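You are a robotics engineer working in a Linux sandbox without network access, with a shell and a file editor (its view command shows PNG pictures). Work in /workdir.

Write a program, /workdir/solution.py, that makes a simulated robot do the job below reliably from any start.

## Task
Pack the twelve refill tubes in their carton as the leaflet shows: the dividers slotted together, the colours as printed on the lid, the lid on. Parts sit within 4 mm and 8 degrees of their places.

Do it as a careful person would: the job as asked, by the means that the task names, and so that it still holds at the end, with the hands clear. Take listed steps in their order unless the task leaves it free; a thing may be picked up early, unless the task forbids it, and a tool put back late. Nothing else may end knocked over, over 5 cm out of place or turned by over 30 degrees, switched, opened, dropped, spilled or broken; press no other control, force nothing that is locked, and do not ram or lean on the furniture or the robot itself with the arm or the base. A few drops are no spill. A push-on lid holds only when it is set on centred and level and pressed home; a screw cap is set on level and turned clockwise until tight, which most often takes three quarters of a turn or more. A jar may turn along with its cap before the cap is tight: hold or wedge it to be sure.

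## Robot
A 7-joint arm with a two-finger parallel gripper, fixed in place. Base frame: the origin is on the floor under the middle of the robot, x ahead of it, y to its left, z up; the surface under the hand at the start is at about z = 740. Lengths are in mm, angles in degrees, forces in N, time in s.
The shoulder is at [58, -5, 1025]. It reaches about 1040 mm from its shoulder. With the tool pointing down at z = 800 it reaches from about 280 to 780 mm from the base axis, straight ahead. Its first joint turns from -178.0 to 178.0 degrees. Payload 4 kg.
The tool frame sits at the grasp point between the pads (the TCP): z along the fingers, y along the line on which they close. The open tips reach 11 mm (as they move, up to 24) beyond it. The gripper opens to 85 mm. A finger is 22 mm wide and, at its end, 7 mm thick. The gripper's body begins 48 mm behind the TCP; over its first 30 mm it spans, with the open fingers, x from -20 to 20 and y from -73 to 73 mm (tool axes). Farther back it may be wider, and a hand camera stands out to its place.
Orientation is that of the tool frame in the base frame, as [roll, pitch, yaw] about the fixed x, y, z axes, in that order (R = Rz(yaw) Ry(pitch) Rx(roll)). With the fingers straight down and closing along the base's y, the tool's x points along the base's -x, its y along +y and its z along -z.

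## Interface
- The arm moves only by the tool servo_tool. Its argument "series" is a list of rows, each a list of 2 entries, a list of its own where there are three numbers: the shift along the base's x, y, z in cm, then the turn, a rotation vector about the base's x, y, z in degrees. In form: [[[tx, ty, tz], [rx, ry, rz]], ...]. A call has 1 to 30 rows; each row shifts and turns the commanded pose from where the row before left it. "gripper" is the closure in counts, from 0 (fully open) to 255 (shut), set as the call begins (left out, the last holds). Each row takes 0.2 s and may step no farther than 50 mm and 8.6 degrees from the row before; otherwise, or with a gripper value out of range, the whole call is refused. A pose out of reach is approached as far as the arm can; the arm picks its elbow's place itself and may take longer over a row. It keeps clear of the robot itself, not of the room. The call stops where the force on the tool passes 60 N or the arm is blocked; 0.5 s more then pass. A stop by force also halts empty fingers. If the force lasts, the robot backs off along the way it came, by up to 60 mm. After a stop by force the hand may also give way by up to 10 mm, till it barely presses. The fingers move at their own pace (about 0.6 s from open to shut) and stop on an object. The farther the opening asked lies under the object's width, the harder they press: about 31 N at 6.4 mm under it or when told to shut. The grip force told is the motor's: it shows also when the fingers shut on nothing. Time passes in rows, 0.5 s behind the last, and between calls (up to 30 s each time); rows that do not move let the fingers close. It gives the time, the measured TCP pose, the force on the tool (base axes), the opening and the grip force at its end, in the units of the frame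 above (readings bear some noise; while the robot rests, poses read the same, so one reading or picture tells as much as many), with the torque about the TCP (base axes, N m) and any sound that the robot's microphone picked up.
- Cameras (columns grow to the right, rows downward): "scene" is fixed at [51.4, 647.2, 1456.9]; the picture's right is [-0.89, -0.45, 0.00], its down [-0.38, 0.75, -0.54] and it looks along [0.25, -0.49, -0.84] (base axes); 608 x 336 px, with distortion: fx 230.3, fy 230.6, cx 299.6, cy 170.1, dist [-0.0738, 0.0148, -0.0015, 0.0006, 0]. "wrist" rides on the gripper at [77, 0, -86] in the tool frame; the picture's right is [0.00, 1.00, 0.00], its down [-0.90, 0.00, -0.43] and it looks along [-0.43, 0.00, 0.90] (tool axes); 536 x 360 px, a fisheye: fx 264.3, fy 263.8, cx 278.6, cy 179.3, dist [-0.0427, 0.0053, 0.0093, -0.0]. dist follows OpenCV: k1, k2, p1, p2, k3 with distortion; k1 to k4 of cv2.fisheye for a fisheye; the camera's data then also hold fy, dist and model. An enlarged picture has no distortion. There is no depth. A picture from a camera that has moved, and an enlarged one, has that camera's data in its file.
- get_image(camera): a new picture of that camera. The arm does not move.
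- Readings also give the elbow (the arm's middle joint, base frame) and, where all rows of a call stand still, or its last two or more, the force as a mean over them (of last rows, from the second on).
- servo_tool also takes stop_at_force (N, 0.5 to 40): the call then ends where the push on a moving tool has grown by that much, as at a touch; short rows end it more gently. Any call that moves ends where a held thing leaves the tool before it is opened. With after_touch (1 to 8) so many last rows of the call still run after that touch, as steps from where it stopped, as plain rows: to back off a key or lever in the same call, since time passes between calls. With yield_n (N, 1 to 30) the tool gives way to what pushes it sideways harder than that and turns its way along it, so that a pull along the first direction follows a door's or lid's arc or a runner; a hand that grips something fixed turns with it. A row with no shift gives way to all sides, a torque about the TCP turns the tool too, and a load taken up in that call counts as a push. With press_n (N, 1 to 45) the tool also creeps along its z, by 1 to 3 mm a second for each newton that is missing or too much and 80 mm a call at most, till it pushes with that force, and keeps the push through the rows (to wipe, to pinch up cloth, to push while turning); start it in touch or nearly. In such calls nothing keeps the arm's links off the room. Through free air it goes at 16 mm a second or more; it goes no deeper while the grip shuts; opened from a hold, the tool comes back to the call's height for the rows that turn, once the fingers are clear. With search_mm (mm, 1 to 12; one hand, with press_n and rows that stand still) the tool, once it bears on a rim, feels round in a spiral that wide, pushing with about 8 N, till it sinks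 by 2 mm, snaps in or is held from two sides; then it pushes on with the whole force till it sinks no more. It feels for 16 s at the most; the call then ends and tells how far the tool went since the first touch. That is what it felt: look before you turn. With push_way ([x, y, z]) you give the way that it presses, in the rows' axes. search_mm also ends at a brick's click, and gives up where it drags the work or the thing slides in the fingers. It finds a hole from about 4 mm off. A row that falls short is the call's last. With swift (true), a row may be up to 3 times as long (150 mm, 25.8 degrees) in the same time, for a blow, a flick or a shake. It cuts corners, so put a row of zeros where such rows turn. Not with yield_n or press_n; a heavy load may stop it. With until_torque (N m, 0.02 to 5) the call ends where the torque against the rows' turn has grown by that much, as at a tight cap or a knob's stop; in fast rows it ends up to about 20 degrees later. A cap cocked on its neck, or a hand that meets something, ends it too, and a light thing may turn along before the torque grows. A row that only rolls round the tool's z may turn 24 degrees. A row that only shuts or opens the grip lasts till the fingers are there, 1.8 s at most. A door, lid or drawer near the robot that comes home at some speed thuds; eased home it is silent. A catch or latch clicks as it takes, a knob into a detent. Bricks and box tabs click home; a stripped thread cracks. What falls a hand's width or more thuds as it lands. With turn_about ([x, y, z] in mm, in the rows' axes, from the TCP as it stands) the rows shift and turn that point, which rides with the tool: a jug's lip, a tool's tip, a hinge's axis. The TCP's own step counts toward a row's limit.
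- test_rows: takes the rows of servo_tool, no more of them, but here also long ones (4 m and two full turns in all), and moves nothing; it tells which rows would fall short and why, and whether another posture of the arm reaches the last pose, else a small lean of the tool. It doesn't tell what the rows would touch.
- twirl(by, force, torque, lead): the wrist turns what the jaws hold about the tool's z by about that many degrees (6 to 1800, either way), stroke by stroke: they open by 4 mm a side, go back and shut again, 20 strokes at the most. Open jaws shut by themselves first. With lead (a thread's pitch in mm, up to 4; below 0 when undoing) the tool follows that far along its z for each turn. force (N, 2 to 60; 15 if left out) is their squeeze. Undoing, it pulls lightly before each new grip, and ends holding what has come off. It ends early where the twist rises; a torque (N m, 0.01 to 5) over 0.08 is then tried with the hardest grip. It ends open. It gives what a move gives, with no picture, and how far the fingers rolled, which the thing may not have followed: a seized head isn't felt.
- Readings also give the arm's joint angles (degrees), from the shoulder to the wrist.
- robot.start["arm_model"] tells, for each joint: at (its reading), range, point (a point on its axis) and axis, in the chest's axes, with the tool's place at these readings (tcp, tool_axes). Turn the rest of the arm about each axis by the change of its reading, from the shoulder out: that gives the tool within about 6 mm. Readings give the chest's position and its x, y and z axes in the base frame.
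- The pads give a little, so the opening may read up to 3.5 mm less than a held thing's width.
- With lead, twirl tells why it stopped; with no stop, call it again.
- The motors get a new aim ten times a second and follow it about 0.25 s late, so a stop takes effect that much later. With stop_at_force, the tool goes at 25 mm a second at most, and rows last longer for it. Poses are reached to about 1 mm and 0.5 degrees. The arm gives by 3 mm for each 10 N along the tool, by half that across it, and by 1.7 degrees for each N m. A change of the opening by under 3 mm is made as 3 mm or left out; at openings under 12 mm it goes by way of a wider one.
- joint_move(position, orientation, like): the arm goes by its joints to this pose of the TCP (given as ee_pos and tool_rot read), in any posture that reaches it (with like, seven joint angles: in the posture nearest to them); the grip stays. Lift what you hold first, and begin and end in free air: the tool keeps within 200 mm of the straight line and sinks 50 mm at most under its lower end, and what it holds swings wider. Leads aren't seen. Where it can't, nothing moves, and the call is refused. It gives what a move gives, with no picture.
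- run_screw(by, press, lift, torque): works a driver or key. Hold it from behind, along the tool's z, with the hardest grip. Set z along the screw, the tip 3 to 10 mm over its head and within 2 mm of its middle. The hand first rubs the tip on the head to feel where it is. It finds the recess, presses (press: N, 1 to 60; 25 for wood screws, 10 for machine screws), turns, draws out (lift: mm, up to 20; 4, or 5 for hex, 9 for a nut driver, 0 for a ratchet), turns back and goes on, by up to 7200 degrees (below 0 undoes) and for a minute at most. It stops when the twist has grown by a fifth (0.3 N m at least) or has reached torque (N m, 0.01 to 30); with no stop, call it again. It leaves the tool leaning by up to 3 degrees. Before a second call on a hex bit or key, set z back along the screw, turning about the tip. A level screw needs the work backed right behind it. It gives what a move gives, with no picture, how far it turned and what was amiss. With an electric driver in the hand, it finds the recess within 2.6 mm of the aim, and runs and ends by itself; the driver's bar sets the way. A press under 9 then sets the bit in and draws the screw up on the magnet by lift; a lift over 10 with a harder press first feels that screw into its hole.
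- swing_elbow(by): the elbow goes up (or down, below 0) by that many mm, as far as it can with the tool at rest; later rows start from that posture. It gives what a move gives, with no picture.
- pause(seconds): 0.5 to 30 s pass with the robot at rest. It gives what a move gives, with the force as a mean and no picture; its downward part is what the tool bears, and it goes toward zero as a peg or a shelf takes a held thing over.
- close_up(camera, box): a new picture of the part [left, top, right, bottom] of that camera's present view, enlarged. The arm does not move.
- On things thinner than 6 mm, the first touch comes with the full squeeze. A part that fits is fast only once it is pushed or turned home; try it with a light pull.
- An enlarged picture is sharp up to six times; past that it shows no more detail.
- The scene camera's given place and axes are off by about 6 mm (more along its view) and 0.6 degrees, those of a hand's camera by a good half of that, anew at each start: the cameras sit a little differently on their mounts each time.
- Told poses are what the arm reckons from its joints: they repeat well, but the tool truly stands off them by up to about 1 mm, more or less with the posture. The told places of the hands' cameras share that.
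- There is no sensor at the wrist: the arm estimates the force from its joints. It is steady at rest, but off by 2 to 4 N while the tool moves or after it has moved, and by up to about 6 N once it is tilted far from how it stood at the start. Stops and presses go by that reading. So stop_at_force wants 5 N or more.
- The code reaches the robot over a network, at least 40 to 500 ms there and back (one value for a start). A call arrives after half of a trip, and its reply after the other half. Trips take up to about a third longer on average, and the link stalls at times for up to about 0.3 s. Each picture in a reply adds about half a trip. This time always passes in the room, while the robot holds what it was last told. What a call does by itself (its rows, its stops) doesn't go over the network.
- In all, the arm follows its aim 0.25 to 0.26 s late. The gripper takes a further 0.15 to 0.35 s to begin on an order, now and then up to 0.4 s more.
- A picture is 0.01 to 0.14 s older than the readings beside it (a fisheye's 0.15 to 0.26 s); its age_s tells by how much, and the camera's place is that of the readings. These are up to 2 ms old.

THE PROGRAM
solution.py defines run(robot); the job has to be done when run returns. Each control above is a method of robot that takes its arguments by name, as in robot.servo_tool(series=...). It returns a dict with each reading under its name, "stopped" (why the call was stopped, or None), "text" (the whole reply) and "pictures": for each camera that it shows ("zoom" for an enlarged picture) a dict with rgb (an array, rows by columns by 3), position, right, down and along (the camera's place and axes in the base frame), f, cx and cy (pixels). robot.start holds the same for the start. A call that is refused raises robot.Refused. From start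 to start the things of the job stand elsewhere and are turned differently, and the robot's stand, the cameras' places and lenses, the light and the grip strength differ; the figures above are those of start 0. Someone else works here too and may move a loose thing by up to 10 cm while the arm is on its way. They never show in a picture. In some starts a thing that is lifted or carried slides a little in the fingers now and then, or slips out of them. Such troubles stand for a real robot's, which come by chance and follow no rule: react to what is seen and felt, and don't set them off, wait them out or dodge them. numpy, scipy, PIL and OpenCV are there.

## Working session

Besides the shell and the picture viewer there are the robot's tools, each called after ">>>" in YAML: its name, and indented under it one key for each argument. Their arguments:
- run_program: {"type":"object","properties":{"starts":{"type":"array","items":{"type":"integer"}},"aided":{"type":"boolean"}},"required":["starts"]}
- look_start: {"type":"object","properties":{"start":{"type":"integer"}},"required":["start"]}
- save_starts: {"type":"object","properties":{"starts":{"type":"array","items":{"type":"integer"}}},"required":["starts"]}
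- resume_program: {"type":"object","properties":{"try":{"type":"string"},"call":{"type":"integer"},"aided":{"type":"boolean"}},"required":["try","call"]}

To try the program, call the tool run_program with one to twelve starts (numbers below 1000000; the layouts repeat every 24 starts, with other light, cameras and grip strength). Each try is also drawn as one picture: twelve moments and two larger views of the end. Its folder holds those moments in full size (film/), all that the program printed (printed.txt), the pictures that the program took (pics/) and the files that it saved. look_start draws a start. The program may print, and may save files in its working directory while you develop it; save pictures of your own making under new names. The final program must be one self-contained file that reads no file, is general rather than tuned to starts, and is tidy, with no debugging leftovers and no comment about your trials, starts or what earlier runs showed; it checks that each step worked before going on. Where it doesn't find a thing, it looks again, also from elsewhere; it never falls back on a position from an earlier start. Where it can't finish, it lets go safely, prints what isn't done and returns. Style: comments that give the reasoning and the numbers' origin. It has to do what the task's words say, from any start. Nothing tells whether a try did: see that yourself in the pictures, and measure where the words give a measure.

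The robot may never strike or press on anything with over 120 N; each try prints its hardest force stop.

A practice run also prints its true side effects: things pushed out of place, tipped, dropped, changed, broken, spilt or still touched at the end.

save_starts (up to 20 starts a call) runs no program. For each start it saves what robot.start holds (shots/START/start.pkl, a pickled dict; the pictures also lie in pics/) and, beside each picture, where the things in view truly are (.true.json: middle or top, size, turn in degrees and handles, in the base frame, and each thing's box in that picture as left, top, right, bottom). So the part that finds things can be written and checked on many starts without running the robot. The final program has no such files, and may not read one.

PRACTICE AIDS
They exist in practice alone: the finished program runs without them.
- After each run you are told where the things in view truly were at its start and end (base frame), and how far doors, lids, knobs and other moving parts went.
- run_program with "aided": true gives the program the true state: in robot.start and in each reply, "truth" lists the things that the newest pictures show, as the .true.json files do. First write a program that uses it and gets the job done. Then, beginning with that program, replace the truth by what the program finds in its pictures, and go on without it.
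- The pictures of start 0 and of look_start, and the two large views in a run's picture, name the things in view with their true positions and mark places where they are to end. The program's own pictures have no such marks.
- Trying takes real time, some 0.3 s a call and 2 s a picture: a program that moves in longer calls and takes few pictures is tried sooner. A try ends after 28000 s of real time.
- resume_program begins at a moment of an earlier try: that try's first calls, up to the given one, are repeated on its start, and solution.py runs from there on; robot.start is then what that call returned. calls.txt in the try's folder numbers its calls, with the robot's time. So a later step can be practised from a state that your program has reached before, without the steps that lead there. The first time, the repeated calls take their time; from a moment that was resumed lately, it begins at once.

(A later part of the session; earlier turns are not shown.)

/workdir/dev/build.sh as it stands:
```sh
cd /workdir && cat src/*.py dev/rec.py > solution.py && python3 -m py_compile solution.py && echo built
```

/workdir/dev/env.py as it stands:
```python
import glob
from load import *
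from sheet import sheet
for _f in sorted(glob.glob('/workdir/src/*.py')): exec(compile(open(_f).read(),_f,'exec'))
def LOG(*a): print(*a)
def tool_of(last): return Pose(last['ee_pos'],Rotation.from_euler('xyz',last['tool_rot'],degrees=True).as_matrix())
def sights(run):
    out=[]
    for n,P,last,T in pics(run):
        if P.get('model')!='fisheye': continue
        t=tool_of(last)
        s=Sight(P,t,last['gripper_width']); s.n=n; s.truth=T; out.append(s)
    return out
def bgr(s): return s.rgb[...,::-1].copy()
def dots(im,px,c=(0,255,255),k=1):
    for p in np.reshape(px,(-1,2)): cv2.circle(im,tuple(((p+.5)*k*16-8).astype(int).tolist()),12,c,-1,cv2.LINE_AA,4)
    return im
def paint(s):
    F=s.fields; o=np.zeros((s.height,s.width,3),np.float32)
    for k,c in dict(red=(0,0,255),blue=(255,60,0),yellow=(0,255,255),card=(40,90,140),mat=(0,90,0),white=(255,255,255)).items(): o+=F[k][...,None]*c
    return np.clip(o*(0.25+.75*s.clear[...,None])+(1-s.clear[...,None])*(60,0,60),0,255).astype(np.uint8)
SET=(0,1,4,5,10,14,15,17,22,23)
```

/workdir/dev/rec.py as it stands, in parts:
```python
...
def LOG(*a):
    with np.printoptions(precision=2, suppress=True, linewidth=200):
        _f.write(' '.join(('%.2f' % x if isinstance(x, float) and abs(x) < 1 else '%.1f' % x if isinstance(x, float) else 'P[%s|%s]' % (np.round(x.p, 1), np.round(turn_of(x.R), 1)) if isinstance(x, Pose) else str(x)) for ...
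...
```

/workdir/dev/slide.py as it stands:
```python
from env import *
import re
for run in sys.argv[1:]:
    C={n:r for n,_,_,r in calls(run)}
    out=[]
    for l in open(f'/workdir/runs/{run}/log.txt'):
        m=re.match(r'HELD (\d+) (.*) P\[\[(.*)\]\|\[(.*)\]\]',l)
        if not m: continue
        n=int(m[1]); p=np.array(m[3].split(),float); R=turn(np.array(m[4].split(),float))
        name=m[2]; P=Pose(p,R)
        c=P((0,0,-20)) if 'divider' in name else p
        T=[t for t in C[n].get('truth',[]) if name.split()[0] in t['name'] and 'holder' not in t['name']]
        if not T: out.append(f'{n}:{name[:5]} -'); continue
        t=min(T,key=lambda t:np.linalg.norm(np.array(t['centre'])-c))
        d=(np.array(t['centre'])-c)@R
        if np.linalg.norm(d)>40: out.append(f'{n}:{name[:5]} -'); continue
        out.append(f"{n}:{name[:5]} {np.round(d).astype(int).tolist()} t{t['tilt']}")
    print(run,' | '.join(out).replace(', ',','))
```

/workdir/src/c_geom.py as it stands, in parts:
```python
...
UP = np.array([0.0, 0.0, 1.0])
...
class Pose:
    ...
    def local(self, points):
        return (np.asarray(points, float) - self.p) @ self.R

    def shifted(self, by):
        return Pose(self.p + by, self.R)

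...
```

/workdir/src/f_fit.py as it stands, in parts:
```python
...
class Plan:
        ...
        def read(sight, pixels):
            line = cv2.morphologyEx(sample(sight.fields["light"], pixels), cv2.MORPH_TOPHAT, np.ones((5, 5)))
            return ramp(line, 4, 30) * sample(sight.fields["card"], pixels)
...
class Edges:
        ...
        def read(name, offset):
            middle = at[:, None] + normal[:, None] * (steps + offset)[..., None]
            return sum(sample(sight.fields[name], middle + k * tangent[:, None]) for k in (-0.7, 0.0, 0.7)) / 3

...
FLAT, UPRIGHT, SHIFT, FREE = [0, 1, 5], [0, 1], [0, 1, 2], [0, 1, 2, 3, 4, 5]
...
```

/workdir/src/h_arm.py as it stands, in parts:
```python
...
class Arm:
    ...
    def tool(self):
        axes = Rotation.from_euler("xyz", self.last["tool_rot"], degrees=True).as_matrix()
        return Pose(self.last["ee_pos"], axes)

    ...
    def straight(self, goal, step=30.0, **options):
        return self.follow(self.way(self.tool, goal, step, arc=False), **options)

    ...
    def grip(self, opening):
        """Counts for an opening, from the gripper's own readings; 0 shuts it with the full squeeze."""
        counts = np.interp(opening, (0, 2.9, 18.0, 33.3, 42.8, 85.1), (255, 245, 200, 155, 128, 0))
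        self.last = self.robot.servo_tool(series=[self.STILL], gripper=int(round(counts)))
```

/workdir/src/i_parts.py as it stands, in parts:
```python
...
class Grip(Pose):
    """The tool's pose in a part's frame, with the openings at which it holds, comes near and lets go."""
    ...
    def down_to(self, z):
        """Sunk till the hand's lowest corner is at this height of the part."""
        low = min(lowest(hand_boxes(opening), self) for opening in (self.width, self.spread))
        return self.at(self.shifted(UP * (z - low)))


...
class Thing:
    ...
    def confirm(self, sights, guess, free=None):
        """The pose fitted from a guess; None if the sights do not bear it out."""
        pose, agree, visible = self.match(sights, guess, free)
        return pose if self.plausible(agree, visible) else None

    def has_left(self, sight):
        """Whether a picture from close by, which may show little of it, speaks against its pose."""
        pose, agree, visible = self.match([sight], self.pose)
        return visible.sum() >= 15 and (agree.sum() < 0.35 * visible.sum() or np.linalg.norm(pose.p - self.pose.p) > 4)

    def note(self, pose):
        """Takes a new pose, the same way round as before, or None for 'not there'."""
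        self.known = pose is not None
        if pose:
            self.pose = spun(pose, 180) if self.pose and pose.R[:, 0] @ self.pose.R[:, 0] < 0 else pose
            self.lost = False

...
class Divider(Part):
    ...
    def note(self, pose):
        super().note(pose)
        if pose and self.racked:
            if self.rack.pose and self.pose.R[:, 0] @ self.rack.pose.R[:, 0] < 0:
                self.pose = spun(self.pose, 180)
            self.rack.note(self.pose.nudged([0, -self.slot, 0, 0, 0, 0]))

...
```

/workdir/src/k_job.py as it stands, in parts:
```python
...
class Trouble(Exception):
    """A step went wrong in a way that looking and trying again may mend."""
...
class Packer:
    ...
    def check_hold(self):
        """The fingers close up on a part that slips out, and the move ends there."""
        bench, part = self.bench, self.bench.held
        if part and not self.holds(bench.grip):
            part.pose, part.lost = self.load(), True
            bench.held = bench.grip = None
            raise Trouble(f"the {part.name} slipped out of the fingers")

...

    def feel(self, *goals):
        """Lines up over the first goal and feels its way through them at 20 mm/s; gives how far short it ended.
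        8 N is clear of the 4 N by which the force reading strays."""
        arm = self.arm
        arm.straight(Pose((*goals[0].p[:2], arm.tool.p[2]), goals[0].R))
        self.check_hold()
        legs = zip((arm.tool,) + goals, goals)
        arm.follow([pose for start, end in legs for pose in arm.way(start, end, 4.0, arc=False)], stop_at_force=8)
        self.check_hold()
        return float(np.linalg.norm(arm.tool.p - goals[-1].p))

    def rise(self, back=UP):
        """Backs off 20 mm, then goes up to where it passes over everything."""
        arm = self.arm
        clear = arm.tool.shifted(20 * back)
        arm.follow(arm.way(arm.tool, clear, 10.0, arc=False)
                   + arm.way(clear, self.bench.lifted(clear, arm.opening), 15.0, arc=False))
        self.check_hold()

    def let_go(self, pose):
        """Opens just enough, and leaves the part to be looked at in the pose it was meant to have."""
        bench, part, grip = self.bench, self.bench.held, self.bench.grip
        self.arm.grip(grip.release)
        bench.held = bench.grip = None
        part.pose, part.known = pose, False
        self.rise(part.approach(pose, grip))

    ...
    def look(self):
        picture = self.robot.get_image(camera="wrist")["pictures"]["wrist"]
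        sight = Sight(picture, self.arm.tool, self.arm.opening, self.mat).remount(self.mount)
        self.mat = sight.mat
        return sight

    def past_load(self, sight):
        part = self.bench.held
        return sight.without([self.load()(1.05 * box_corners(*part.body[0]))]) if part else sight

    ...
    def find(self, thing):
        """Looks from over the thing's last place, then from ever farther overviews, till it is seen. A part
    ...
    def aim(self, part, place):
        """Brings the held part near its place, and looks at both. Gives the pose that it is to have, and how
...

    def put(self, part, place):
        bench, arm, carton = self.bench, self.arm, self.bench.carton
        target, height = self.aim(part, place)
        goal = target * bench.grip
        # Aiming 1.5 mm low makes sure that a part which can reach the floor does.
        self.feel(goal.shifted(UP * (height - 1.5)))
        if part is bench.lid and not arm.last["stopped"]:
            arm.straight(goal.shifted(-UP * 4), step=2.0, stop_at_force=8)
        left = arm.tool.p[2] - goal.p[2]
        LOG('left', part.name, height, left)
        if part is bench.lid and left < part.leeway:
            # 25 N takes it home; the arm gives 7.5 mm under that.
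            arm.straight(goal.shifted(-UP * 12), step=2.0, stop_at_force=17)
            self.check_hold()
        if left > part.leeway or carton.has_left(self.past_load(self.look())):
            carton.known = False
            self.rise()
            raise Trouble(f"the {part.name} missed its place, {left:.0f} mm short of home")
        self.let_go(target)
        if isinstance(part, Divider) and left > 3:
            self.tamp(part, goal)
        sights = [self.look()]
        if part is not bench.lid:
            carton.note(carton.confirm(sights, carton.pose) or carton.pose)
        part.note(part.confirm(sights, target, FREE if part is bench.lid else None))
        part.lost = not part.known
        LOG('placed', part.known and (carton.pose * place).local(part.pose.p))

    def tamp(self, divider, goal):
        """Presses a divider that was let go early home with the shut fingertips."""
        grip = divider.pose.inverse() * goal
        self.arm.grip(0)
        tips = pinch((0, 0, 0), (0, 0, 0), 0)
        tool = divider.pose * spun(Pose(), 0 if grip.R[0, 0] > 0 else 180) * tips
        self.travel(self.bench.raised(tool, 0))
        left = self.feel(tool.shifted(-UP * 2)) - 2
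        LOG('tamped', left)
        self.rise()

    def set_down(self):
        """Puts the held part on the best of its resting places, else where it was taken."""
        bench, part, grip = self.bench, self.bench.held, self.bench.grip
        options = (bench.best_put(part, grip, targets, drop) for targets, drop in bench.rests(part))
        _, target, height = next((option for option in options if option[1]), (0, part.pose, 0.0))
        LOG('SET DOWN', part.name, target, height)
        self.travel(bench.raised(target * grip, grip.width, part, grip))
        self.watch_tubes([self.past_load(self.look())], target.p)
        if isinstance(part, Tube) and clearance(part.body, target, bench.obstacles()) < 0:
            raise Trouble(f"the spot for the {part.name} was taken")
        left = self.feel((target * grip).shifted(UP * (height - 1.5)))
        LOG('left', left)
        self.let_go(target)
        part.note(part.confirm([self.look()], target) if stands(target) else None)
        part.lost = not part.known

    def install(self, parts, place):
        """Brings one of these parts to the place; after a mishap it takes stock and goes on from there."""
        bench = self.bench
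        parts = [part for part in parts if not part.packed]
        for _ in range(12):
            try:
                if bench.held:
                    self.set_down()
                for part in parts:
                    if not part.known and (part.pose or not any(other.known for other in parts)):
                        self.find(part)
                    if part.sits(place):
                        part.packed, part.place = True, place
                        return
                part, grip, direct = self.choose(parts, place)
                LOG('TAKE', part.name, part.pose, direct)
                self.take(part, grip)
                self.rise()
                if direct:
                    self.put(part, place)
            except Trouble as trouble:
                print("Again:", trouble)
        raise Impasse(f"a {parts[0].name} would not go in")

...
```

```bash
cd /workdir && python3 - <<'E'
def sub(path, a, b, n=1):
    s=open(path).read(); assert a in s,(path,a); open(path,'w').write(s.replace(a,b,n))
K='/workdir/src/k_job.py'
s=open(K).read()
i=s.index('    def tamp('); j=s.index('    def set_down(')
s=s[:i]+'''    def tamp(self, pose, grip):
        """Follows a divider that was let go early down with one of the shut fingertips."""
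        self.arm.grip(0)
        left = self.feel(pose * Grip(grip.shifted((0, 3.5, 0)), 0, 0, 0).down_to(-2), force=15)
        LOG('tamped', left)
        self.rise()

'''+s[j:]
open(K,'w').write(s)
sub(K,'def feel(self, *goals):','def feel(self, *goals, force=8):')
sub(K,'arc=False)], stop_at_force=8)','arc=False)], stop_at_force=force)')
sub(K,'''        goal = target * bench.grip
        # Aiming''','''        grip, goal = bench.grip, target * bench.grip
        # Aiming''')
sub(K,'self.tamp(part, goal)','self.tamp(target, grip)')
E
tail -32 runs/014_start0/log.txt | cut -c1-200; tail -12 runs/014_start22/log.txt | cut -c1-200
```

```text
  fit carton [0.45 2.28 0.  ] [0.   0.   1.25] [ 8  3  0 23] [ 8  4  0 24] True
  fit red tube [-2.78 -2.78  0.  ] [0. 0. 0.] [15] [19] True
placed [-2.78 -2.78  0.  ]
TAKE lid P[[318.4 805.9 766.7]|[ 0.   0.  47.3]] 7.3 [  0. -30.   0.]
  #347 servo 17  t689 309.6 797.2 877.9 | -179 -29 47 F 3 0 0 w 37.6 g0 q 83 67 23 31 -8 56 -28 
  #348 get_image wrist
  fit lid [-0.69 -0.7   0.  ] [0.   0.   0.01] [ 0  4  5 10 12 12  0  5  5 10 12 12] [ 0  4  5 10 12 12  0  5  5 10 12 12] True
  #349 servo 2  t691 311.1 795.2 877.2 | -179 -30 47 F 0 0 -1 w 37.6 g0 q 83 66 24 33 -8 55 -28 
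  #350 servo 21 stop=8 t696 310.7 795.3 799.7 | 179 -30 47 F 2 -1 0 w 37.6 g0 q 84 71 25 37 -10 47 -29 
  #351 get_image wrist
  fit lid [0.17 0.28 0.  ] [0.   0.   0.02] [ 0  0  0 11 12 12  0  0  4 10 11 12] [ 0  0  0 11 12 12  0  0  4 10 12 12] True
  #352 servo 1 grip=255 t697 310.7 795.2 799.8 | 179 -30 47 F 1 -1 0 w 16.3 g31 q 84 71 25 37 -10 47 -29 
  #353 servo 8  t699 311.0 795.2 887.5 | 179 -30 47 F 3 -1 -3 w 16.3 g30 q 83 66 25 31 -9 57 -28 
PUT lid 1.2 0 0.00
  #354 servo 14  t703 333.0 423.7 908.0 | 179 -30 134 F 2 1 0 w 16.3 g30 q 11 44 -46 91 0 51 85 
  #355 swing 0 by=300 t705 333.0 423.9 907.8 | 179 -30 134 F 0 0 0 w 16.3 g30 q 32 35 -10 92 -28 57 109 out of reach, approached as far as the arm can: row 1
  #356 get_image wrist
HELD 356 lid P[[323.8 432.2 874.7]|[ -0.    0.  133.9]]
  fit lid [-0.27 -1.   -0.04] [-0.03 -0.23 -0.13] [ 0  0  1 12 12 12  0  0  0 11 12 12] [ 0  0  2 12 12 12  0  0  0 11 12 12] True
  fit carton [0.4 0.7 0. ] [0.   0.   0.07] [23 16  0 24] [23 16  0 24] True
  #357 servo 6  t707 474.6 490.2 888.2 | 179 -29 134 F 1 0 -1 w 16.3 g30 q 33 56 -6 53 -24 75 104 
  #358 servo 2  t708 474.6 490.2 887.7 | 179 -29 134 F 1 0 -1 w 16.3 g30 q 33 56 -6 53 -24 75 104 
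  #359 servo 12 stop=8 t712 474.8 491.1 845.6 | 179 -30 134 F 0 1 1 w 16.3 g30 q 32 59 -7 55 -24 71 106 
left 0.21
  #360 servo 6 stop=25 t713 475.1 491.2 844.6 | 179 -29 134 F -1 -1 14 w 16.3 g30 q 32 59 -7 55 -24 71 106 
  #361 servo 1 grip=153 t716 474.9 490.8 845.5 | 179 -30 134 F 1 1 0 w 34.6 g0 q 32 59 -7 55 -24 71 106 
  #362 servo 2  t717 475.2 490.7 843.6 | 179 -29 133 F 2 0 0 w 34.6 g0 q 33 58 -7 56 -24 70 106 
  #363 get_image wrist
  fit lid [ 0.17 -1.05  1.  ] [-0.13 -0.27  0.08] [ 0  0  0 11 12 12  0  0  2 10 11 12] [ 0  0  0 11 12 12  0  0  2 10 12 12] True
placed [ 0.17 -1.05  1.  ]
  #364 servo 3  t718 474.7 490.5 903.3 | 179 -29 133 F 2 1 0 w 34.6 g0 q 33 55 -7 52 -23 76 102 
real 700.9 cpu 71.4
TAKE lid P[[346.7 866.  767.1]|[  0.    0.  133.8]] 25.7 [25. 31.  0.]
  #369 servo 30  t724 330.1 803.1 887.0 | -151 29 -46 F 0 2 5 w 37.5 g0 q 73 60 17 51 -45 37 -93 
  #370 servo 3  t725 345.9 849.9 886.6 | -151 29 -46 F 2 1 2 w 37.5 g0 q 71 70 21 28 -42 48 -105 
  #371 get_image wrist
  fit lid [-2.03  2.1   0.  ] [ 0.    0.   -0.11] [ 0 12 12 12 12 12  0 12  9  9  9 12] [ 0 12 12 12 12 12  0 12 12 12 12 12] True
  #372 servo 2  t726 345.7 847.9 887.0 | -152 30 -46 F 1 2 1 w 37.5 g0 q 71 69 21 30 -43 47 -104 
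  #373 servo 24 stop=8 t731 345.9 848.0 798.5 | -152 30 -46 F 0 3 7 w 37.5 g0 q 71 75 17 34 -45 38 -98 
  #374 get_image wrist
  fit lid [ 0.42 -0.64  0.  ] [ 0.    0.   -0.06] [ 4  9  9  0  0  0 10 12  5  0  0  0] [ 5 12  9  0  0  0 10 12 12 10 12 12] False
PRINT Again: the lid was not between the fingers
PRINT Not done: a lid could not be put in
real 645.3 cpu 53.0
```

```bash
cd /workdir && python3 - <<'E'
def sub(path, a, b, n=1):
    s=open(path).read(); assert a in s,(path,a); open(path,'w').write(s.replace(a,b,n))
K='/workdir/src/k_job.py'
s=open(K).read()
i=s.index('    def put('); j=s.index('    def tamp(')
s=s[:i]+'''    def put(self, part, place):
        """Lowers the part into its place, lets go if it got there, and looks where it is."""
        bench, arm, carton = self.bench, self.arm, self.bench.carton
        target, height = self.aim(part, place)
        grip, goal = bench.grip, target * bench.grip
        # Aiming 1.5 mm low makes sure that a part which can reach the floor does.
        self.feel(goal.shifted(UP * (height - 1.5)))
        left = arm.tool.p[2] - goal.p[2]
        LOG('left', part.name, height, left)
        arrived = left < part.leeway
        if arrived and part is bench.lid:
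            # Pressed home with 25 N, under which the arm gives 7.5 mm; if it goes all the way, nothing is under it.
            arrived = not arm.straight(goal.shifted(-UP * 14), step=2.0, stop_at_force=25)
            self.check_hold()
        elif arrived:
            arrived = not carton.has_left(self.past_load(self.look()))
        if not arrived:
            carton.known = False
            self.rise()
            raise Trouble(f"the {part.name} missed its place, {left:.0f} mm short of home")
        self.let_go(target)
        if isinstance(part, Divider) and left > 3:
            self.tamp(target, grip)
        part.note(part.confirm([self.look()], target, FREE if part is bench.lid else None))
        part.lost = not part.known
        LOG('placed', part.known and (carton.pose * place).local(part.pose.p))

'''+s[j:]
open(K,'w').write(s)
sub(K,'''                if bench.held:
                    self.set_down()
                for part in parts:
''','''                if bench.held:
                    self.set_down()
                if not bench.carton.known or any(part.lost for part in parts if part is not bench.lid):
                    self.find(bench.carton)
                for part in parts:
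''')
E
sh dev/build.sh
```

```text
built
```

>>> run_program:
  starts: [5,23,4]
  aided: true

```text
start 5: the program ran to its end; ended at 1083 s after 530 calls; force stops 0; side effects: none; picture: runs/016_start5/film.png
truly, at the start (base frame, mm): tube carton middle [578.0, 160.0, 775.0], turned -83.0 degrees; short divider middle [397.0, 539.0, 770.0], turned -10.0 degrees; short divider middle [391.0, 507.0, 770.0], turned -10.0 degrees; short divider middle [385.0, 476.0, 770.0], turned -10.0 degrees; short divider middle [379.0, 445.0, 770.0], turned -10.0 degrees; short divider middle [373.0, 413.0, 770.0], turned -10.0 degrees; long divider middle [496.0, 469.0, 770.0], turned -81.0 degrees; red refill tube middle [327.0, -106.0, 770.0], turned -176.0 degrees; blue refill tube middle [513.0, -247.0, 770.0], turned 4.0 degrees; yellow refill tube middle [654.0, -257.0, 770.0], turned 115.0 degrees; yellow refill tube middle [330.0, -271.0, 770.0], turned -76.0 degrees; red refill tube middle [378.0, -48.0, 770.0], turned -41.0 degrees; blue refill tube middle [483.0, -86.0, 770.0], turned -100.0 degrees; blue refill tube middle [566.0, -150.0, 770.0], turned 49.0 degrees; red refill tube middle [371.0, -192.0, 770.0], turned 103.0 degrees; yellow refill tube middle [383.0, 157.0, 770.0], turned 157.0 degrees
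truly, at the end (base frame, mm): tube carton middle [578.0, 160.0, 775.0], turned -83.0 degrees; short divider middle [589.0, 73.0, 763.0], turned 7.0 degrees; short divider middle [584.0, 117.0, 763.0], turned 7.0 degrees; short divider middle [578.0, 160.0, 763.0], turned 7.0 degrees; short divider middle [573.0, 204.0, 763.0], turned 7.0 degrees; short divider middle [567.0, 247.0, 763.0], turned 7.0 degrees; long divider middle [579.0, 160.0, 763.0], turned -83.0 degrees; red refill tube middle [614.0, 53.0, 773.0], turned -120.0 degrees; blue refill tube middle [572.0, 47.0, 773.0], turned -30.0 degrees; yellow refill tube middle [603.0, 141.0, 773.0], turned 112.0 degrees; yellow refill tube middle [560.0, 136.0, 773.0], turned -9.0 degrees; red refill tube middle [564.0, 91.0, 773.0], turned -20.0 degrees; blue refill tube middle [586.0, 273.0, 773.0], turned 86.0 degrees; blue refill tube middle [549.0, 223.0, 773.0], turned 84.0 degrees; red refill tube middle [593.0, 228.0, 773.0], turned -170.0 degrees; yellow refill tube middle [555.0, 180.0, 773.0], turned 152.0 degrees
Again: the blue tube was not where it had been seen
Stopped: the tubes would not stay in their cells
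Not packed: red tube, red tube, blue tube, lid

start 23: the program ran to its end; ended at 2485 s after 1422 calls; force stops 0; side effects: none; picture: runs/016_start23/film.png
truly, at the start (base frame, mm): tube carton middle [460.0, -511.0, 775.0], turned 177.0 degrees; short divider middle [764.0, -343.0, 770.0], turned -99.0 degrees; short divider middle [732.0, -338.0, 770.0], turned -99.0 degrees; short divider middle [701.0, -333.0, 770.0], turned -99.0 degrees; short divider middle [669.0, -329.0, 770.0], turned -99.0 degrees; short divider middle [637.0, -324.0, 770.0], turned -99.0 degrees; long divider middle [759.0, -443.0, 770.0], turned 177.0 degrees; red refill tube middle [35.0, -308.0, 770.0], turned 4.0 degrees; blue refill tube middle [43.0, -496.0, 770.0], turned 25.0 degrees; yellow refill tube middle [384.0, -403.0, 770.0], turned 143.0 degrees; yellow refill tube middle [173.0, -564.0, 770.0], turned 4.0 degrees; red refill tube middle [175.0, -492.0, 770.0], turned -179.0 degrees; blue refill tube middle [215.0, -376.0, 770.0], turned -77.0 degrees; blue refill tube middle [280.0, -454.0, 770.0], turned -63.0 degrees; red refill tube middle [115.0, -410.0, 770.0], turned 66.0 degrees; yellow refill tube middle [554.0, -294.0, 770.0], turned -33.0 degrees
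truly, at the end (base frame, mm): tube carton middle [458.0, -513.0, 775.0], turned 176.0 degrees; short divider middle [545.0, -519.0, 763.0], turned -94.0 degrees; short divider middle [501.0, -516.0, 763.0], turned -94.0 degrees; short divider middle [457.0, -513.0, 763.0], turned -94.0 degrees; short divider middle [414.0, -510.0, 763.0], turned -94.0 degrees; short divider middle [370.0, -508.0, 763.0], turned -94.0 degrees; long divider middle [458.0, -514.0, 763.0], turned 176.0 degrees; red refill tube middle [346.0, -528.0, 773.0], turned 95.0 degrees; blue refill tube middle [354.0, -489.0, 773.0], turned 74.0 degrees; yellow refill tube middle [437.0, -489.0, 773.0], turned -123.0 degrees; yellow refill tube middle [434.0, -534.0, 773.0], turned 28.0 degrees; red refill tube middle [389.0, -493.0, 773.0], turned 136.0 degrees; blue refill tube middle [566.0, -542.0, 773.0], turned -86.0 degrees; blue refill tube middle [525.0, -495.0, 773.0], turned 43.0 degrees; red refill tube middle [569.0, -501.0, 773.0], turned 96.0 degrees; yellow refill tube middle [481.0, -491.0, 773.0], turned 40.0 degrees
Again: the short divider was not where it had been seen
Again: the short divider was not where it had been seen
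Again: the short divider was not where it had been seen
Again: the short divider slipped out of the fingers
Again: the long divider missed its place, 5 mm short of home
Again: the long divider missed its place, 6 mm short of home
Again: the long divider missed its place, 5 mm short of home
Again: the long divider missed its place, 3 mm short of home
Again: the long divider missed its place, 3 mm short of home
Again: the long divider missed its place, 2 mm short of home
Again: the blue tube missed its place, 9 mm short of home
Again: the blue tube was not where it had been seen
Again: the blue tube missed its place, 9 mm short of home
Again: the blue tube slipped out of the fingers
Again: the red tube was not between the fingers
Again: the red tube was not between the fingers
Again: the red tube was not between the fingers
Again: the red tube was not between the fingers
Again: the red tube was not between the fingers
Again: something stood too near the red tube
Again: the red tube was not between the fingers
Again: the red tube was not between the fingers
Again: the red tube was not between the fingers
Again: the red tube was not between the fingers
Again: the red tube was not between the fingers
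Again: the red tube was not between the fingers
Again: the red tube was not between the fingers
Again: the red tube was not between the fingers
Again: the red tube was not between the fingers
Again: the red tube was not between the fingers
Again: the red tube was not between the fingers
Again: the red tube was not between the fingers
Stopped: a red tube would not go in
Not packed: red tube, lid

start 4: the program ran to its end; ended at 720 s after 396 calls; force stops 0; side effects: none; picture: runs/016_start4/film.png
truly, at the start (base frame, mm): tube carton middle [314.0, 519.0, 775.0], turned 39.0 degrees; short divider middle [35.0, 663.0, 770.0], turned 47.0 degrees; short divider middle [58.0, 641.0, 770.0], turned 47.0 degrees; short divider middle [82.0, 620.0, 770.0], turned 47.0 degrees; short divider middle [105.0, 598.0, 770.0], turned 47.0 degrees; short divider middle [129.0, 576.0, 770.0], turned 47.0 degrees; long divider middle [133.0, 710.0, 770.0], turned -48.0 degrees; red refill tube middle [488.0, 217.0, 770.0], turned 41.0 degrees; blue refill tube middle [808.0, 396.0, 770.0], turned -51.0 degrees; yellow refill tube middle [552.0, 186.0, 770.0], turned -19.0 degrees; yellow refill tube middle [650.0, 157.0, 770.0], turned 139.0 degrees; red refill tube middle [479.0, 489.0, 770.0], turned 55.0 degrees; blue refill tube middle [452.0, 389.0, 770.0], turned -17.0 degrees; blue refill tube middle [593.0, 245.0, 770.0], turned 35.0 degrees; red refill tube middle [572.0, 389.0, 770.0], turned -78.0 degrees; yellow refill tube middle [546.0, 275.0, 770.0], turned 143.0 degrees
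truly, at the end (base frame, mm): tube carton middle [316.0, 522.0, 775.0], turned 38.0 degrees; tube carton lid middle [315.0, 522.0, 812.0], turned 38.0 degrees; short divider holder middle [86.0, 617.0, 752.0], turned 46.0 degrees; long divider holder middle [134.0, 711.0, 752.0], turned -49.0 degrees; leaflet middle [647.0, 633.0, 873.0], turned -48.0 degrees
Again: the lid missed its place, 24 mm short of home
Packed.
```

```bash
cd /workdir && for r in 016_start5 016_start4; do echo == $r; grep -v '^  ' runs/$r/log.txt | grep -v '^HELD\|^plan' | cut -c1-200; done
```

```text
== 016_start5
search carton P[[581.1 162.4 740. ]|[ 0.   0.  97.5]] 0.68
search leaflet P[[697.5 120.6 740. ]|[ -0.   -0.  -94.9]] 0.90
mount [ 2.27  0.86  5.29 -0.04 -0.23 -0.25] P[[578.7 159.5 741. ]|[ 0.  0. 97.]] (array([294, 323, 149, 141]), array([344, 331, 155, 154]))
search lid P[[606.  484.1 768. ]|[ 0.  0. 88.]] 0.99
search short divider P[[388.5 474.1 791. ]|[  0.   0. -10.]] 0.83
search long divider P[[496.  466.6 791. ]|[  0.    0.  -80.7]] 0.85
unknown []
TAKE short divider P[[397.8 539.1 791. ]|[  0.    0.  -10.7]] True
left short divider 0.00 -0.10
placed [-0.06  0.77  0.  ]
TAKE short divider P[[392.3 507.5 791. ]|[  0.    0.  -10.6]] True
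left short divider 0.00 -0.10
placed [-0.15  0.48  0.  ]
TAKE short divider P[[385.9 476.1 791. ]|[  0.    0.  -10.7]] True
left short divider 0.00 -0.00
placed [-0.    0.16  0.  ]
TAKE short divider P[[379.6 444.7 791. ]|[  0.    0.  -10.5]] True
left short divider 0.00 0.20
placed [-0.03  0.26  0.  ]
TAKE short divider P[[374.  413.2 791. ]|[  0.    0.  -10.6]] True
left short divider 0.00 -0.30
placed [-0.03 -0.14  0.  ]
TAKE long divider P[[496.6 468.6 791. ]|[  0.    0.  -81.5]] True
left long divider 0.00 -0.20
placed [ 0.18 -0.41  0.  ]
TAKE red tube P[[ 326.7 -105.6  771. ]|[0. 0. 0.]] True
left red tube 30.0 29.2
placed [1.05 0.63 0.  ]
TAKE blue tube P[[614.  -36.6 771. ]|[0. 0. 0.]] True
left blue tube 11.0 9.1
placed [-1.32 -0.38  0.  ]
TAKE yellow tube P[[ 654.6 -258.8  771. ]|[0. 0. 0.]] True
left yellow tube 23.0 22.3
placed [0.08 2.45 0.  ]
TAKE yellow tube P[[577.9 -90.2 771. ]|[0. 0. 0.]] True
left yellow tube 11.0 9.9
placed [0.69 2.06 0.  ]
TAKE red tube P[[ 370.9 -192.   771. ]|[0. 0. 0.]] True
in hand [ -9.69  -8.14 -15.89] [0. 0. 0.]
left red tube 0.00 24.2
placed [-1.53 -1.06  0.  ]
TAKE blue tube P[[483.5 -86.3 771. ]|[0. 0. 0.]] True
in hand [-5.44  1.46 -8.2 ] [0. 0. 0.]
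left blue tube 21.0 19.6
placed False
search carton P[[581.2 158.6 741. ]|[ 0.   0.  97.5]] 0.75
hunt blue tube P[[589.4 277.8 808. ]|[  7.9  -0.5 -98.5]] 7.0 0.54
hunt blue tube P[[587.6 274.7 805.1]|[-3.4 10.7 52.6]] 10.9 0.53
TAKE blue tube P[[585.9 276.6 798. ]|[ 0.   0.  49.5]] True
in hand [ -8.85   8.31 -13.35] [0. 0. 0.]
left blue tube 6.0 30.9
placed False
search carton P[[580.6 161.  741. ]|[ 0.   0.  97.5]] 0.74
hunt blue tube P[[591.4 275.6 793.7]|[-38.5  71.2  60.4]] 76.4 0.65
hunt blue tube P[[589.4 278.6 811.4]|[  -4.4  -11.  -107.2]] 10.2 0.57
hunt blue tube P[[591.1 275.4 792.8]|[-64.1  55.7  56. ]] 80.7 0.61
hunt blue tube P[[588.4 277.3 803.3]|[-21.5  15.3  62.3]] 25.1 0.58
TAKE blue tube P[[589.7 272.7 806.2]|[-20.2 -22.1 -83. ]] False
SET DOWN blue tube P[[413.5 296.6 771. ]|[ 0.  0. 40.]] 0.00
left 1.6
TAKE blue tube P[[412.9 297.6 771. ]|[ 0.  0. 40.]] True
PRINT Again: the blue tube was not where it had been seen
TAKE blue tube P[[412.6 296.8 771. ]|[0. 0. 0.]] True
left blue tube 30.0 28.2
placed [-1.02 -0.52  0.  ]
TAKE blue tube P[[ 512.8 -247.4  771. ]|[0. 0. 0.]] True
left blue tube 29.0 27.1
placed [1.64 0.82 0.  ]
TAKE red tube P[[375.6 -47.7 771. ]|[0. 0. 0.]] True
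left red tube 23.0 20.8
placed [-0.24  3.4   0.  ]
TAKE yellow tube P[[ 329.3 -272.9  771. ]|[0. 0. 0.]] True
left yellow tube 23.0 21.8
placed [0.31 1.02 0.  ]
TAKE yellow tube P[[383.3 157.8 771. ]|[0. 0. 0.]] True
left yellow tube 23.0 21.5
placed [-0.58  1.4   0.  ]
TAKE blue tube P[[ 566.2 -150.7  771. ]|[0. 0. 0.]] True
left blue tube 22.0 20.6
placed [-0.51  1.12  0.  ]
TAKE red tube P[[346.6  25.8 771. ]|[0. 0. 0.]] True
left red tube 29.0 26.4
placed [-2.47 -0.59  0.  ]
inspect [[1.6, 1.0], [2.1, 2.5], [3.6, 1.2], None, [2.5, 3.0], [1.6, 1.1], [2.3, 0.2], [2.6, 0.5], [4.1, 0.3], [0.9, 0.9], [0.8, 1.7], [0.5, 1.5]]
inspect [[1.6, 1.0], [2.4, 2.3], [3.5, 1.1], None, [2.5, 3.3], [2.1, 1.1], [2.3, 0.2], [2.4, 0.5], [4.0, 0.2], [1.0, 0.9], [0.9, 1.6], None]
inspect [[1.6, 1.1], None, [3.7, 1.1], None, [2.6, 2.9], None, [2.5, 0.2], [2.1, 0.7], [4.0, 0.1], [1.2, 0.9], [0.9, 1.5], [0.0, 1.6]]
PRINT Stopped: the tubes would not stay in their cells
PRINT Not packed: red tube, red tube, blue tube, lid
real 768.5 cpu 114.0
== 016_start4
search carton P[[312.9 520.7 740. ]|[ 0.  0. 40.]] 0.55
search leaflet P[[579.5 571.2 740. ]|[  0.   0. -48.]] 0.97
mount [ 1.21  1.3   0.93  0.1  -0.12  0.05] P[[314.2 518.4 740.6]|[ 0.   0.  38.5]] (array([325, 352, 175, 171]), array([341, 357, 176, 216]))
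search lid P[[293.5 844.2 767.6]|[  0.   0. 132.]] 0.90
search short divider P[[ 83.5 619.2 790.6]|[ 0.  0. 46.]] 0.72
search long divider P[[136.  706.7 790.6]|[  0.    0.  -48.3]] 0.59
unknown []
TAKE short divider P[[ 35.4 663.7 790.6]|[ 0.   0.  47.3]] True
left short divider 0.00 -0.90
placed [ 0.11 -0.93  0.  ]
TAKE short divider P[[ 59.1 641.9 790.6]|[ 0.   0.  47.1]] True
left short divider 0.00 -0.40
placed [ 0.11 -1.47  0.  ]
TAKE short divider P[[ 82.2 620.3 790.6]|[ 0.   0.  47.2]] True
left short divider 0.00 -0.30
placed [ 0.08 -1.29  0.  ]
TAKE short divider P[[106.  598.6 790.6]|[ 0.   0.  46.9]] True
left short divider 0.00 -0.40
placed [ 0.09 -1.12  0.  ]
TAKE short divider P[[129.9 576.4 790.6]|[ 0.   0.  47.3]] True
left short divider 0.00 0.10
placed [-0.04 -1.27  0.  ]
TAKE long divider P[[134.  710.2 790.6]|[  0.    0.  -48.4]] True
left long divider 0.00 -0.20
placed [-0.36 -0.58  0.  ]
TAKE blue tube P[[452.2 388.7 770.6]|[0. 0. 0.]] True
in hand [-8.26 -9.69 -9.54] [0. 0. 0.]
left blue tube 0.00 30.0
placed False
search carton P[[318.3 521.4 740.6]|[ 0.   0.  37.5]] 0.65
TAKE red tube P[[588.5 470.8 770.6]|[0. 0. 0.]] True
left red tube 10.0 8.7
placed [ 0.35 -0.43  0.  ]
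TAKE yellow tube P[[781.7 160.9 770.6]|[0. 0. 0.]] True
left yellow tube 11.0 9.8
placed [ 0.54 -0.1   0.  ]
TAKE yellow tube P[[651.2 155.9 770.6]|[0. 0. 0.]] True
left yellow tube 11.0 9.3
placed [ 0.19 -0.15  0.  ]
TAKE blue tube P[[810.1 395.1 770.6]|[0. 0. 0.]] True
left blue tube 15.0 13.8
placed False
search carton P[[317.8 521.7 740.6]|[ 0.   0.  37.5]] 0.73
TAKE red tube P[[489.3 216.6 770.6]|[0. 0. 0.]] True
left red tube 30.0 29.0
placed [-0.54 -1.1   0.  ]
TAKE red tube P[[572.5 388.  770.6]|[0. 0. 0.]] True
in hand [ -9.12  -9.89 -10.26] [0. 0. 0.]
left red tube 19.0 29.4
placed False
search carton P[[317.8 523.2 740.6]|[ 0.   0.  37.5]] 0.71
TAKE blue tube P[[695.4 257.8 770.6]|[0. 0. 0.]] True
left blue tube 23.0 21.1
placed [ 1.27 -0.65  0.  ]
TAKE yellow tube P[[546.3 273.4 770.6]|[0. 0. 0.]] True
left yellow tube 22.0 20.7
placed [-0.14 -2.    0.  ]
TAKE yellow tube P[[552.2 185.1 770.6]|[0. 0. 0.]] True
left yellow tube 9.0 7.9
placed [-1.37 -0.06  0.  ]
TAKE red tube P[[480.3 489.2 770.6]|[0. 0. 0.]] True
left red tube 23.0 21.0
placed [ 0.67 -1.3   0.  ]
TAKE blue tube P[[593.5 243.9 770.6]|[0. 0. 0.]] True
left blue tube 29.0 27.7
placed [-2.23 -1.36  0.  ]
inspect [[2.1, 1.0], [6.0, 5.0], [2.7, 0.0], [0.8, 0.8], [0.8, 0.0], [2.7, 0.8], [4.8, 5.7], [0.8, 0.7], [2.4, 0.4], [1.0, 0.5], [0.1, 1.0], [1.9, 0.7]]
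TAKE lid P[[291.8 844.4 767.6]|[  0.    0.  132.9]] True
left lid 0.00 24.3
PRINT Again: the lid missed its place, 24 mm short of home
SET DOWN lid P[[291.8 844.4 767.6]|[  0.    0.  132.9]] 0.00
left 1.5
search carton P[[317.4 523.5 740.6]|[ 0.   0.  37.5]] 0.76
search lid P[[294.  849.7 767.6]|[  0.   0. 120.]] 0.98
TAKE lid P[[293.4 847.3 767.6]|[  0.    0.  121.5]] True
way fault [25.0, 23.0, 20.0, 17.0, 14.0]
way fault [11.0, 12.0, 5.0, 3.0, 3.0]
in hand [-2.21  0.33  0.2 ] [-0.48  0.54 -4.96]
in hand [-0.02  0.05 -0.07] [-0.06  0.04 -0.01]
in hand [ 0.02 -0.05  0.05] [-0.04 -0.02  0.  ]
left lid 0.00 3.1
placed [1.62 1.   0.55]
PRINT Packed.
real 530.4 cpu 51.4
```

```bash
cd /workdir && for r in 016_start5 016_start4; do grep -B7 '^in hand' runs/$r/log.txt | grep -v '^  #' | grep -v lid | cut -c1-160; done; cd dev; python3 slide.py 016_start5 016_start4 016_start23
```

```text
HELD 192 red tube P[[594.3 226.  872.6]|[ -0.3   0.2 -73.6]]
  fit red tube [ -9.69  -8.14 -15.89] [0. 0. 0.] [9] [12] True
  fit red tube [0. 0. 0.] [0. 0. 0.] [0] [10] False
  fit red tube [0. 0. 0.] [0. 0. 0.] [0] [11] False
  fit red tube [0. 0. 0.] [0. 0. 0.] [0] [13] False
in hand [ -9.69  -8.14 -15.89] [0. 0. 0.]
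--
HELD 211 blue tube P[[588.7 272.2 872.6]|[ 0.2  0.  86.6]]
  fit blue tube [-5.44  1.46 -8.2 ] [0. 0. 0.] [11] [11] True
  fit blue tube [0. 0. 0.] [0. 0. 0.] [0] [10] False
  fit blue tube [0. 0. 0.] [0. 0. 0.] [0] [10] False
  fit blue tube [0. 0. 0.] [0. 0. 0.] [0] [11] False
in hand [-5.44  1.46 -8.2 ] [0. 0. 0.]
--
HELD 241 blue tube P[[590.1 270.6 872.5]|[ -0.1   0.2 116.6]]
  fit blue tube [ -8.85   8.31 -13.35] [0. 0. 0.] [12] [12] True
  fit blue tube [0. 0. 0.] [0. 0. 0.] [0] [10] False
  fit blue tube [0. 0. 0.] [0. 0. 0.] [0] [11] False
  fit blue tube [-0.6   1.98  1.35] [0. 0. 0.] [1] [15] False
in hand [ -8.85   8.31 -13.35] [0. 0. 0.]
HELD 131 blue tube P[[217.2 471.8 873.5]|[ 0.2 -0.1 17.8]]
  fit blue tube [-8.26 -9.69 -9.54] [0. 0. 0.] [10] [13] True
  fit blue tube [0. 0. 0.] [0. 0. 0.] [0] [11] False
  fit blue tube [0. 0. 0.] [0. 0. 0.] [0] [11] False
  fit blue tube [0. 0. 0.] [0. 0. 0.] [0] [13] False
in hand [-8.26 -9.69 -9.54] [0. 0. 0.]
--
HELD 243 red tube P[[244.4 436.6 873.1]|[ 0.3 -0.1 17.8]]
  fit red tube [ -9.12  -9.89 -10.26] [0. 0. 0.] [13] [14] True
  fit red tube [0. 0. 0.] [0. 0. 0.] [0] [11] False
  fit red tube [0. 0. 0.] [0. 0. 0.] [0] [11] False
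  fit red tube [0. 0. 0.] [0. 0. 0.] [0] [12] False
in hand [ -9.12  -9.89 -10.26] [0. 0. 0.]
--
in hand [-2.21  0.33  0.2 ] [-0.48  0.54 -4.96]
--
in hand [-0.02  0.05 -0.07] [-0.06  0.04 -0.01]
--
in hand [ 0.02 -0.05  0.05] [-0.04 -0.02  0.  ]
016_start5 30:short [0,0,-1] t0 | 46:short [0,0,0] t0 | 62:short [-1,1,-1] t0 | 78:short [0,0,-2] t0 | 94:short [0,1,-1] t0 | 111:long  [0,0,-1] t0 | 128:red t [-1,0,-1] t1 | 144:blue  - | 160:yello [0,0,0] t0 | 176:yello - | 192:red t [0,0,-1] t0 | 195:red t [10,8,14] t0 | 211:blue  [0,1,-5] t0 | 213:blue  [6,-1,4] t0 | 241:blue  [1,1,-3] t0 | 243:blue  [9,-7,7] t0 | 296:blue  [0,0,-1] t0 | 312:blue  [0,1,-2] t0 | 328:red t [0,0,-1] t0 | 344:yello [1,1,-1] t1 | 360:yello [0,0,-1] t0 | 376:blue  [0,0,-1] t0 | 392:red t -
016_start4 31:short [2,0,0] t0 | 47:short [1,0,-1] t0 | 63:short [0,0,-1] t0 | 79:short [0,0,0] t1 | 95:short [1,1,0] t0 | 112:long  [-2,0,-1] t0 | 114:long  [-1,-1,-1] t0 | 131:blue  [0,0,-1] t0 | 133:blue  [8,10,9] t0 | 135:blue  [8,10,9] t0 | 157:red t - | 173:yello - | 189:yello [0,0,0] t0 | 205:blue  [1,0,0] t0 | 227:red t [1,0,-1] t0 | 243:red t [0,1,0] t0 | 245:red t [10,10,10] t0 | 267:blue  - | 283:yello [1,1,-1] t0 | 299:yello [0,1,0] t0 | 315:red t [0,1,-1] t0 | 331:blue  [0,0,-1] t0 | 353:lid - | 384:lid - | 386:lid - | 388:lid -
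016_start23 30:short [-1,0,-2] t0 | 46:short [0,0,-1] t0 | 64:short [0,0,-1] t0 | 82:short [1,0,-1] t0 | 163:short [0,0,-2] t0 | 180:long  [-2,0,-2] t0 | 204:long  [0,0,-2] t0 | 228:long  [-1,0,-2] t1 | 252:long  [0,0,-2] t1 | 276:long  [0,1,-1] t0 | 300:long  [-2,0,-5] t4 | 324:long  [0,1,-1] t0 | 344:blue  [-1,0,-1] t0 | 360:red t - | 376:yello - | 392:yello [-1,0,-1] t0 | 408:blue  - | 433:blue  - | 470:blue  - | 472:blue  - | 488:red t [0,1,-2] t0 | 504:red t [0,0,-2] t0 | 526:blue  [0,1,-3] t0 | 542:yello [1,1,-5] t1 | 558:yello [0,0,-2] t1 | 574:red t [0,0,-2] t0 | 576:red t [1,-8,8] t0 | 592:blue  [0,0,-1] t0 | 594:blue  [1,-6,5] t0
```

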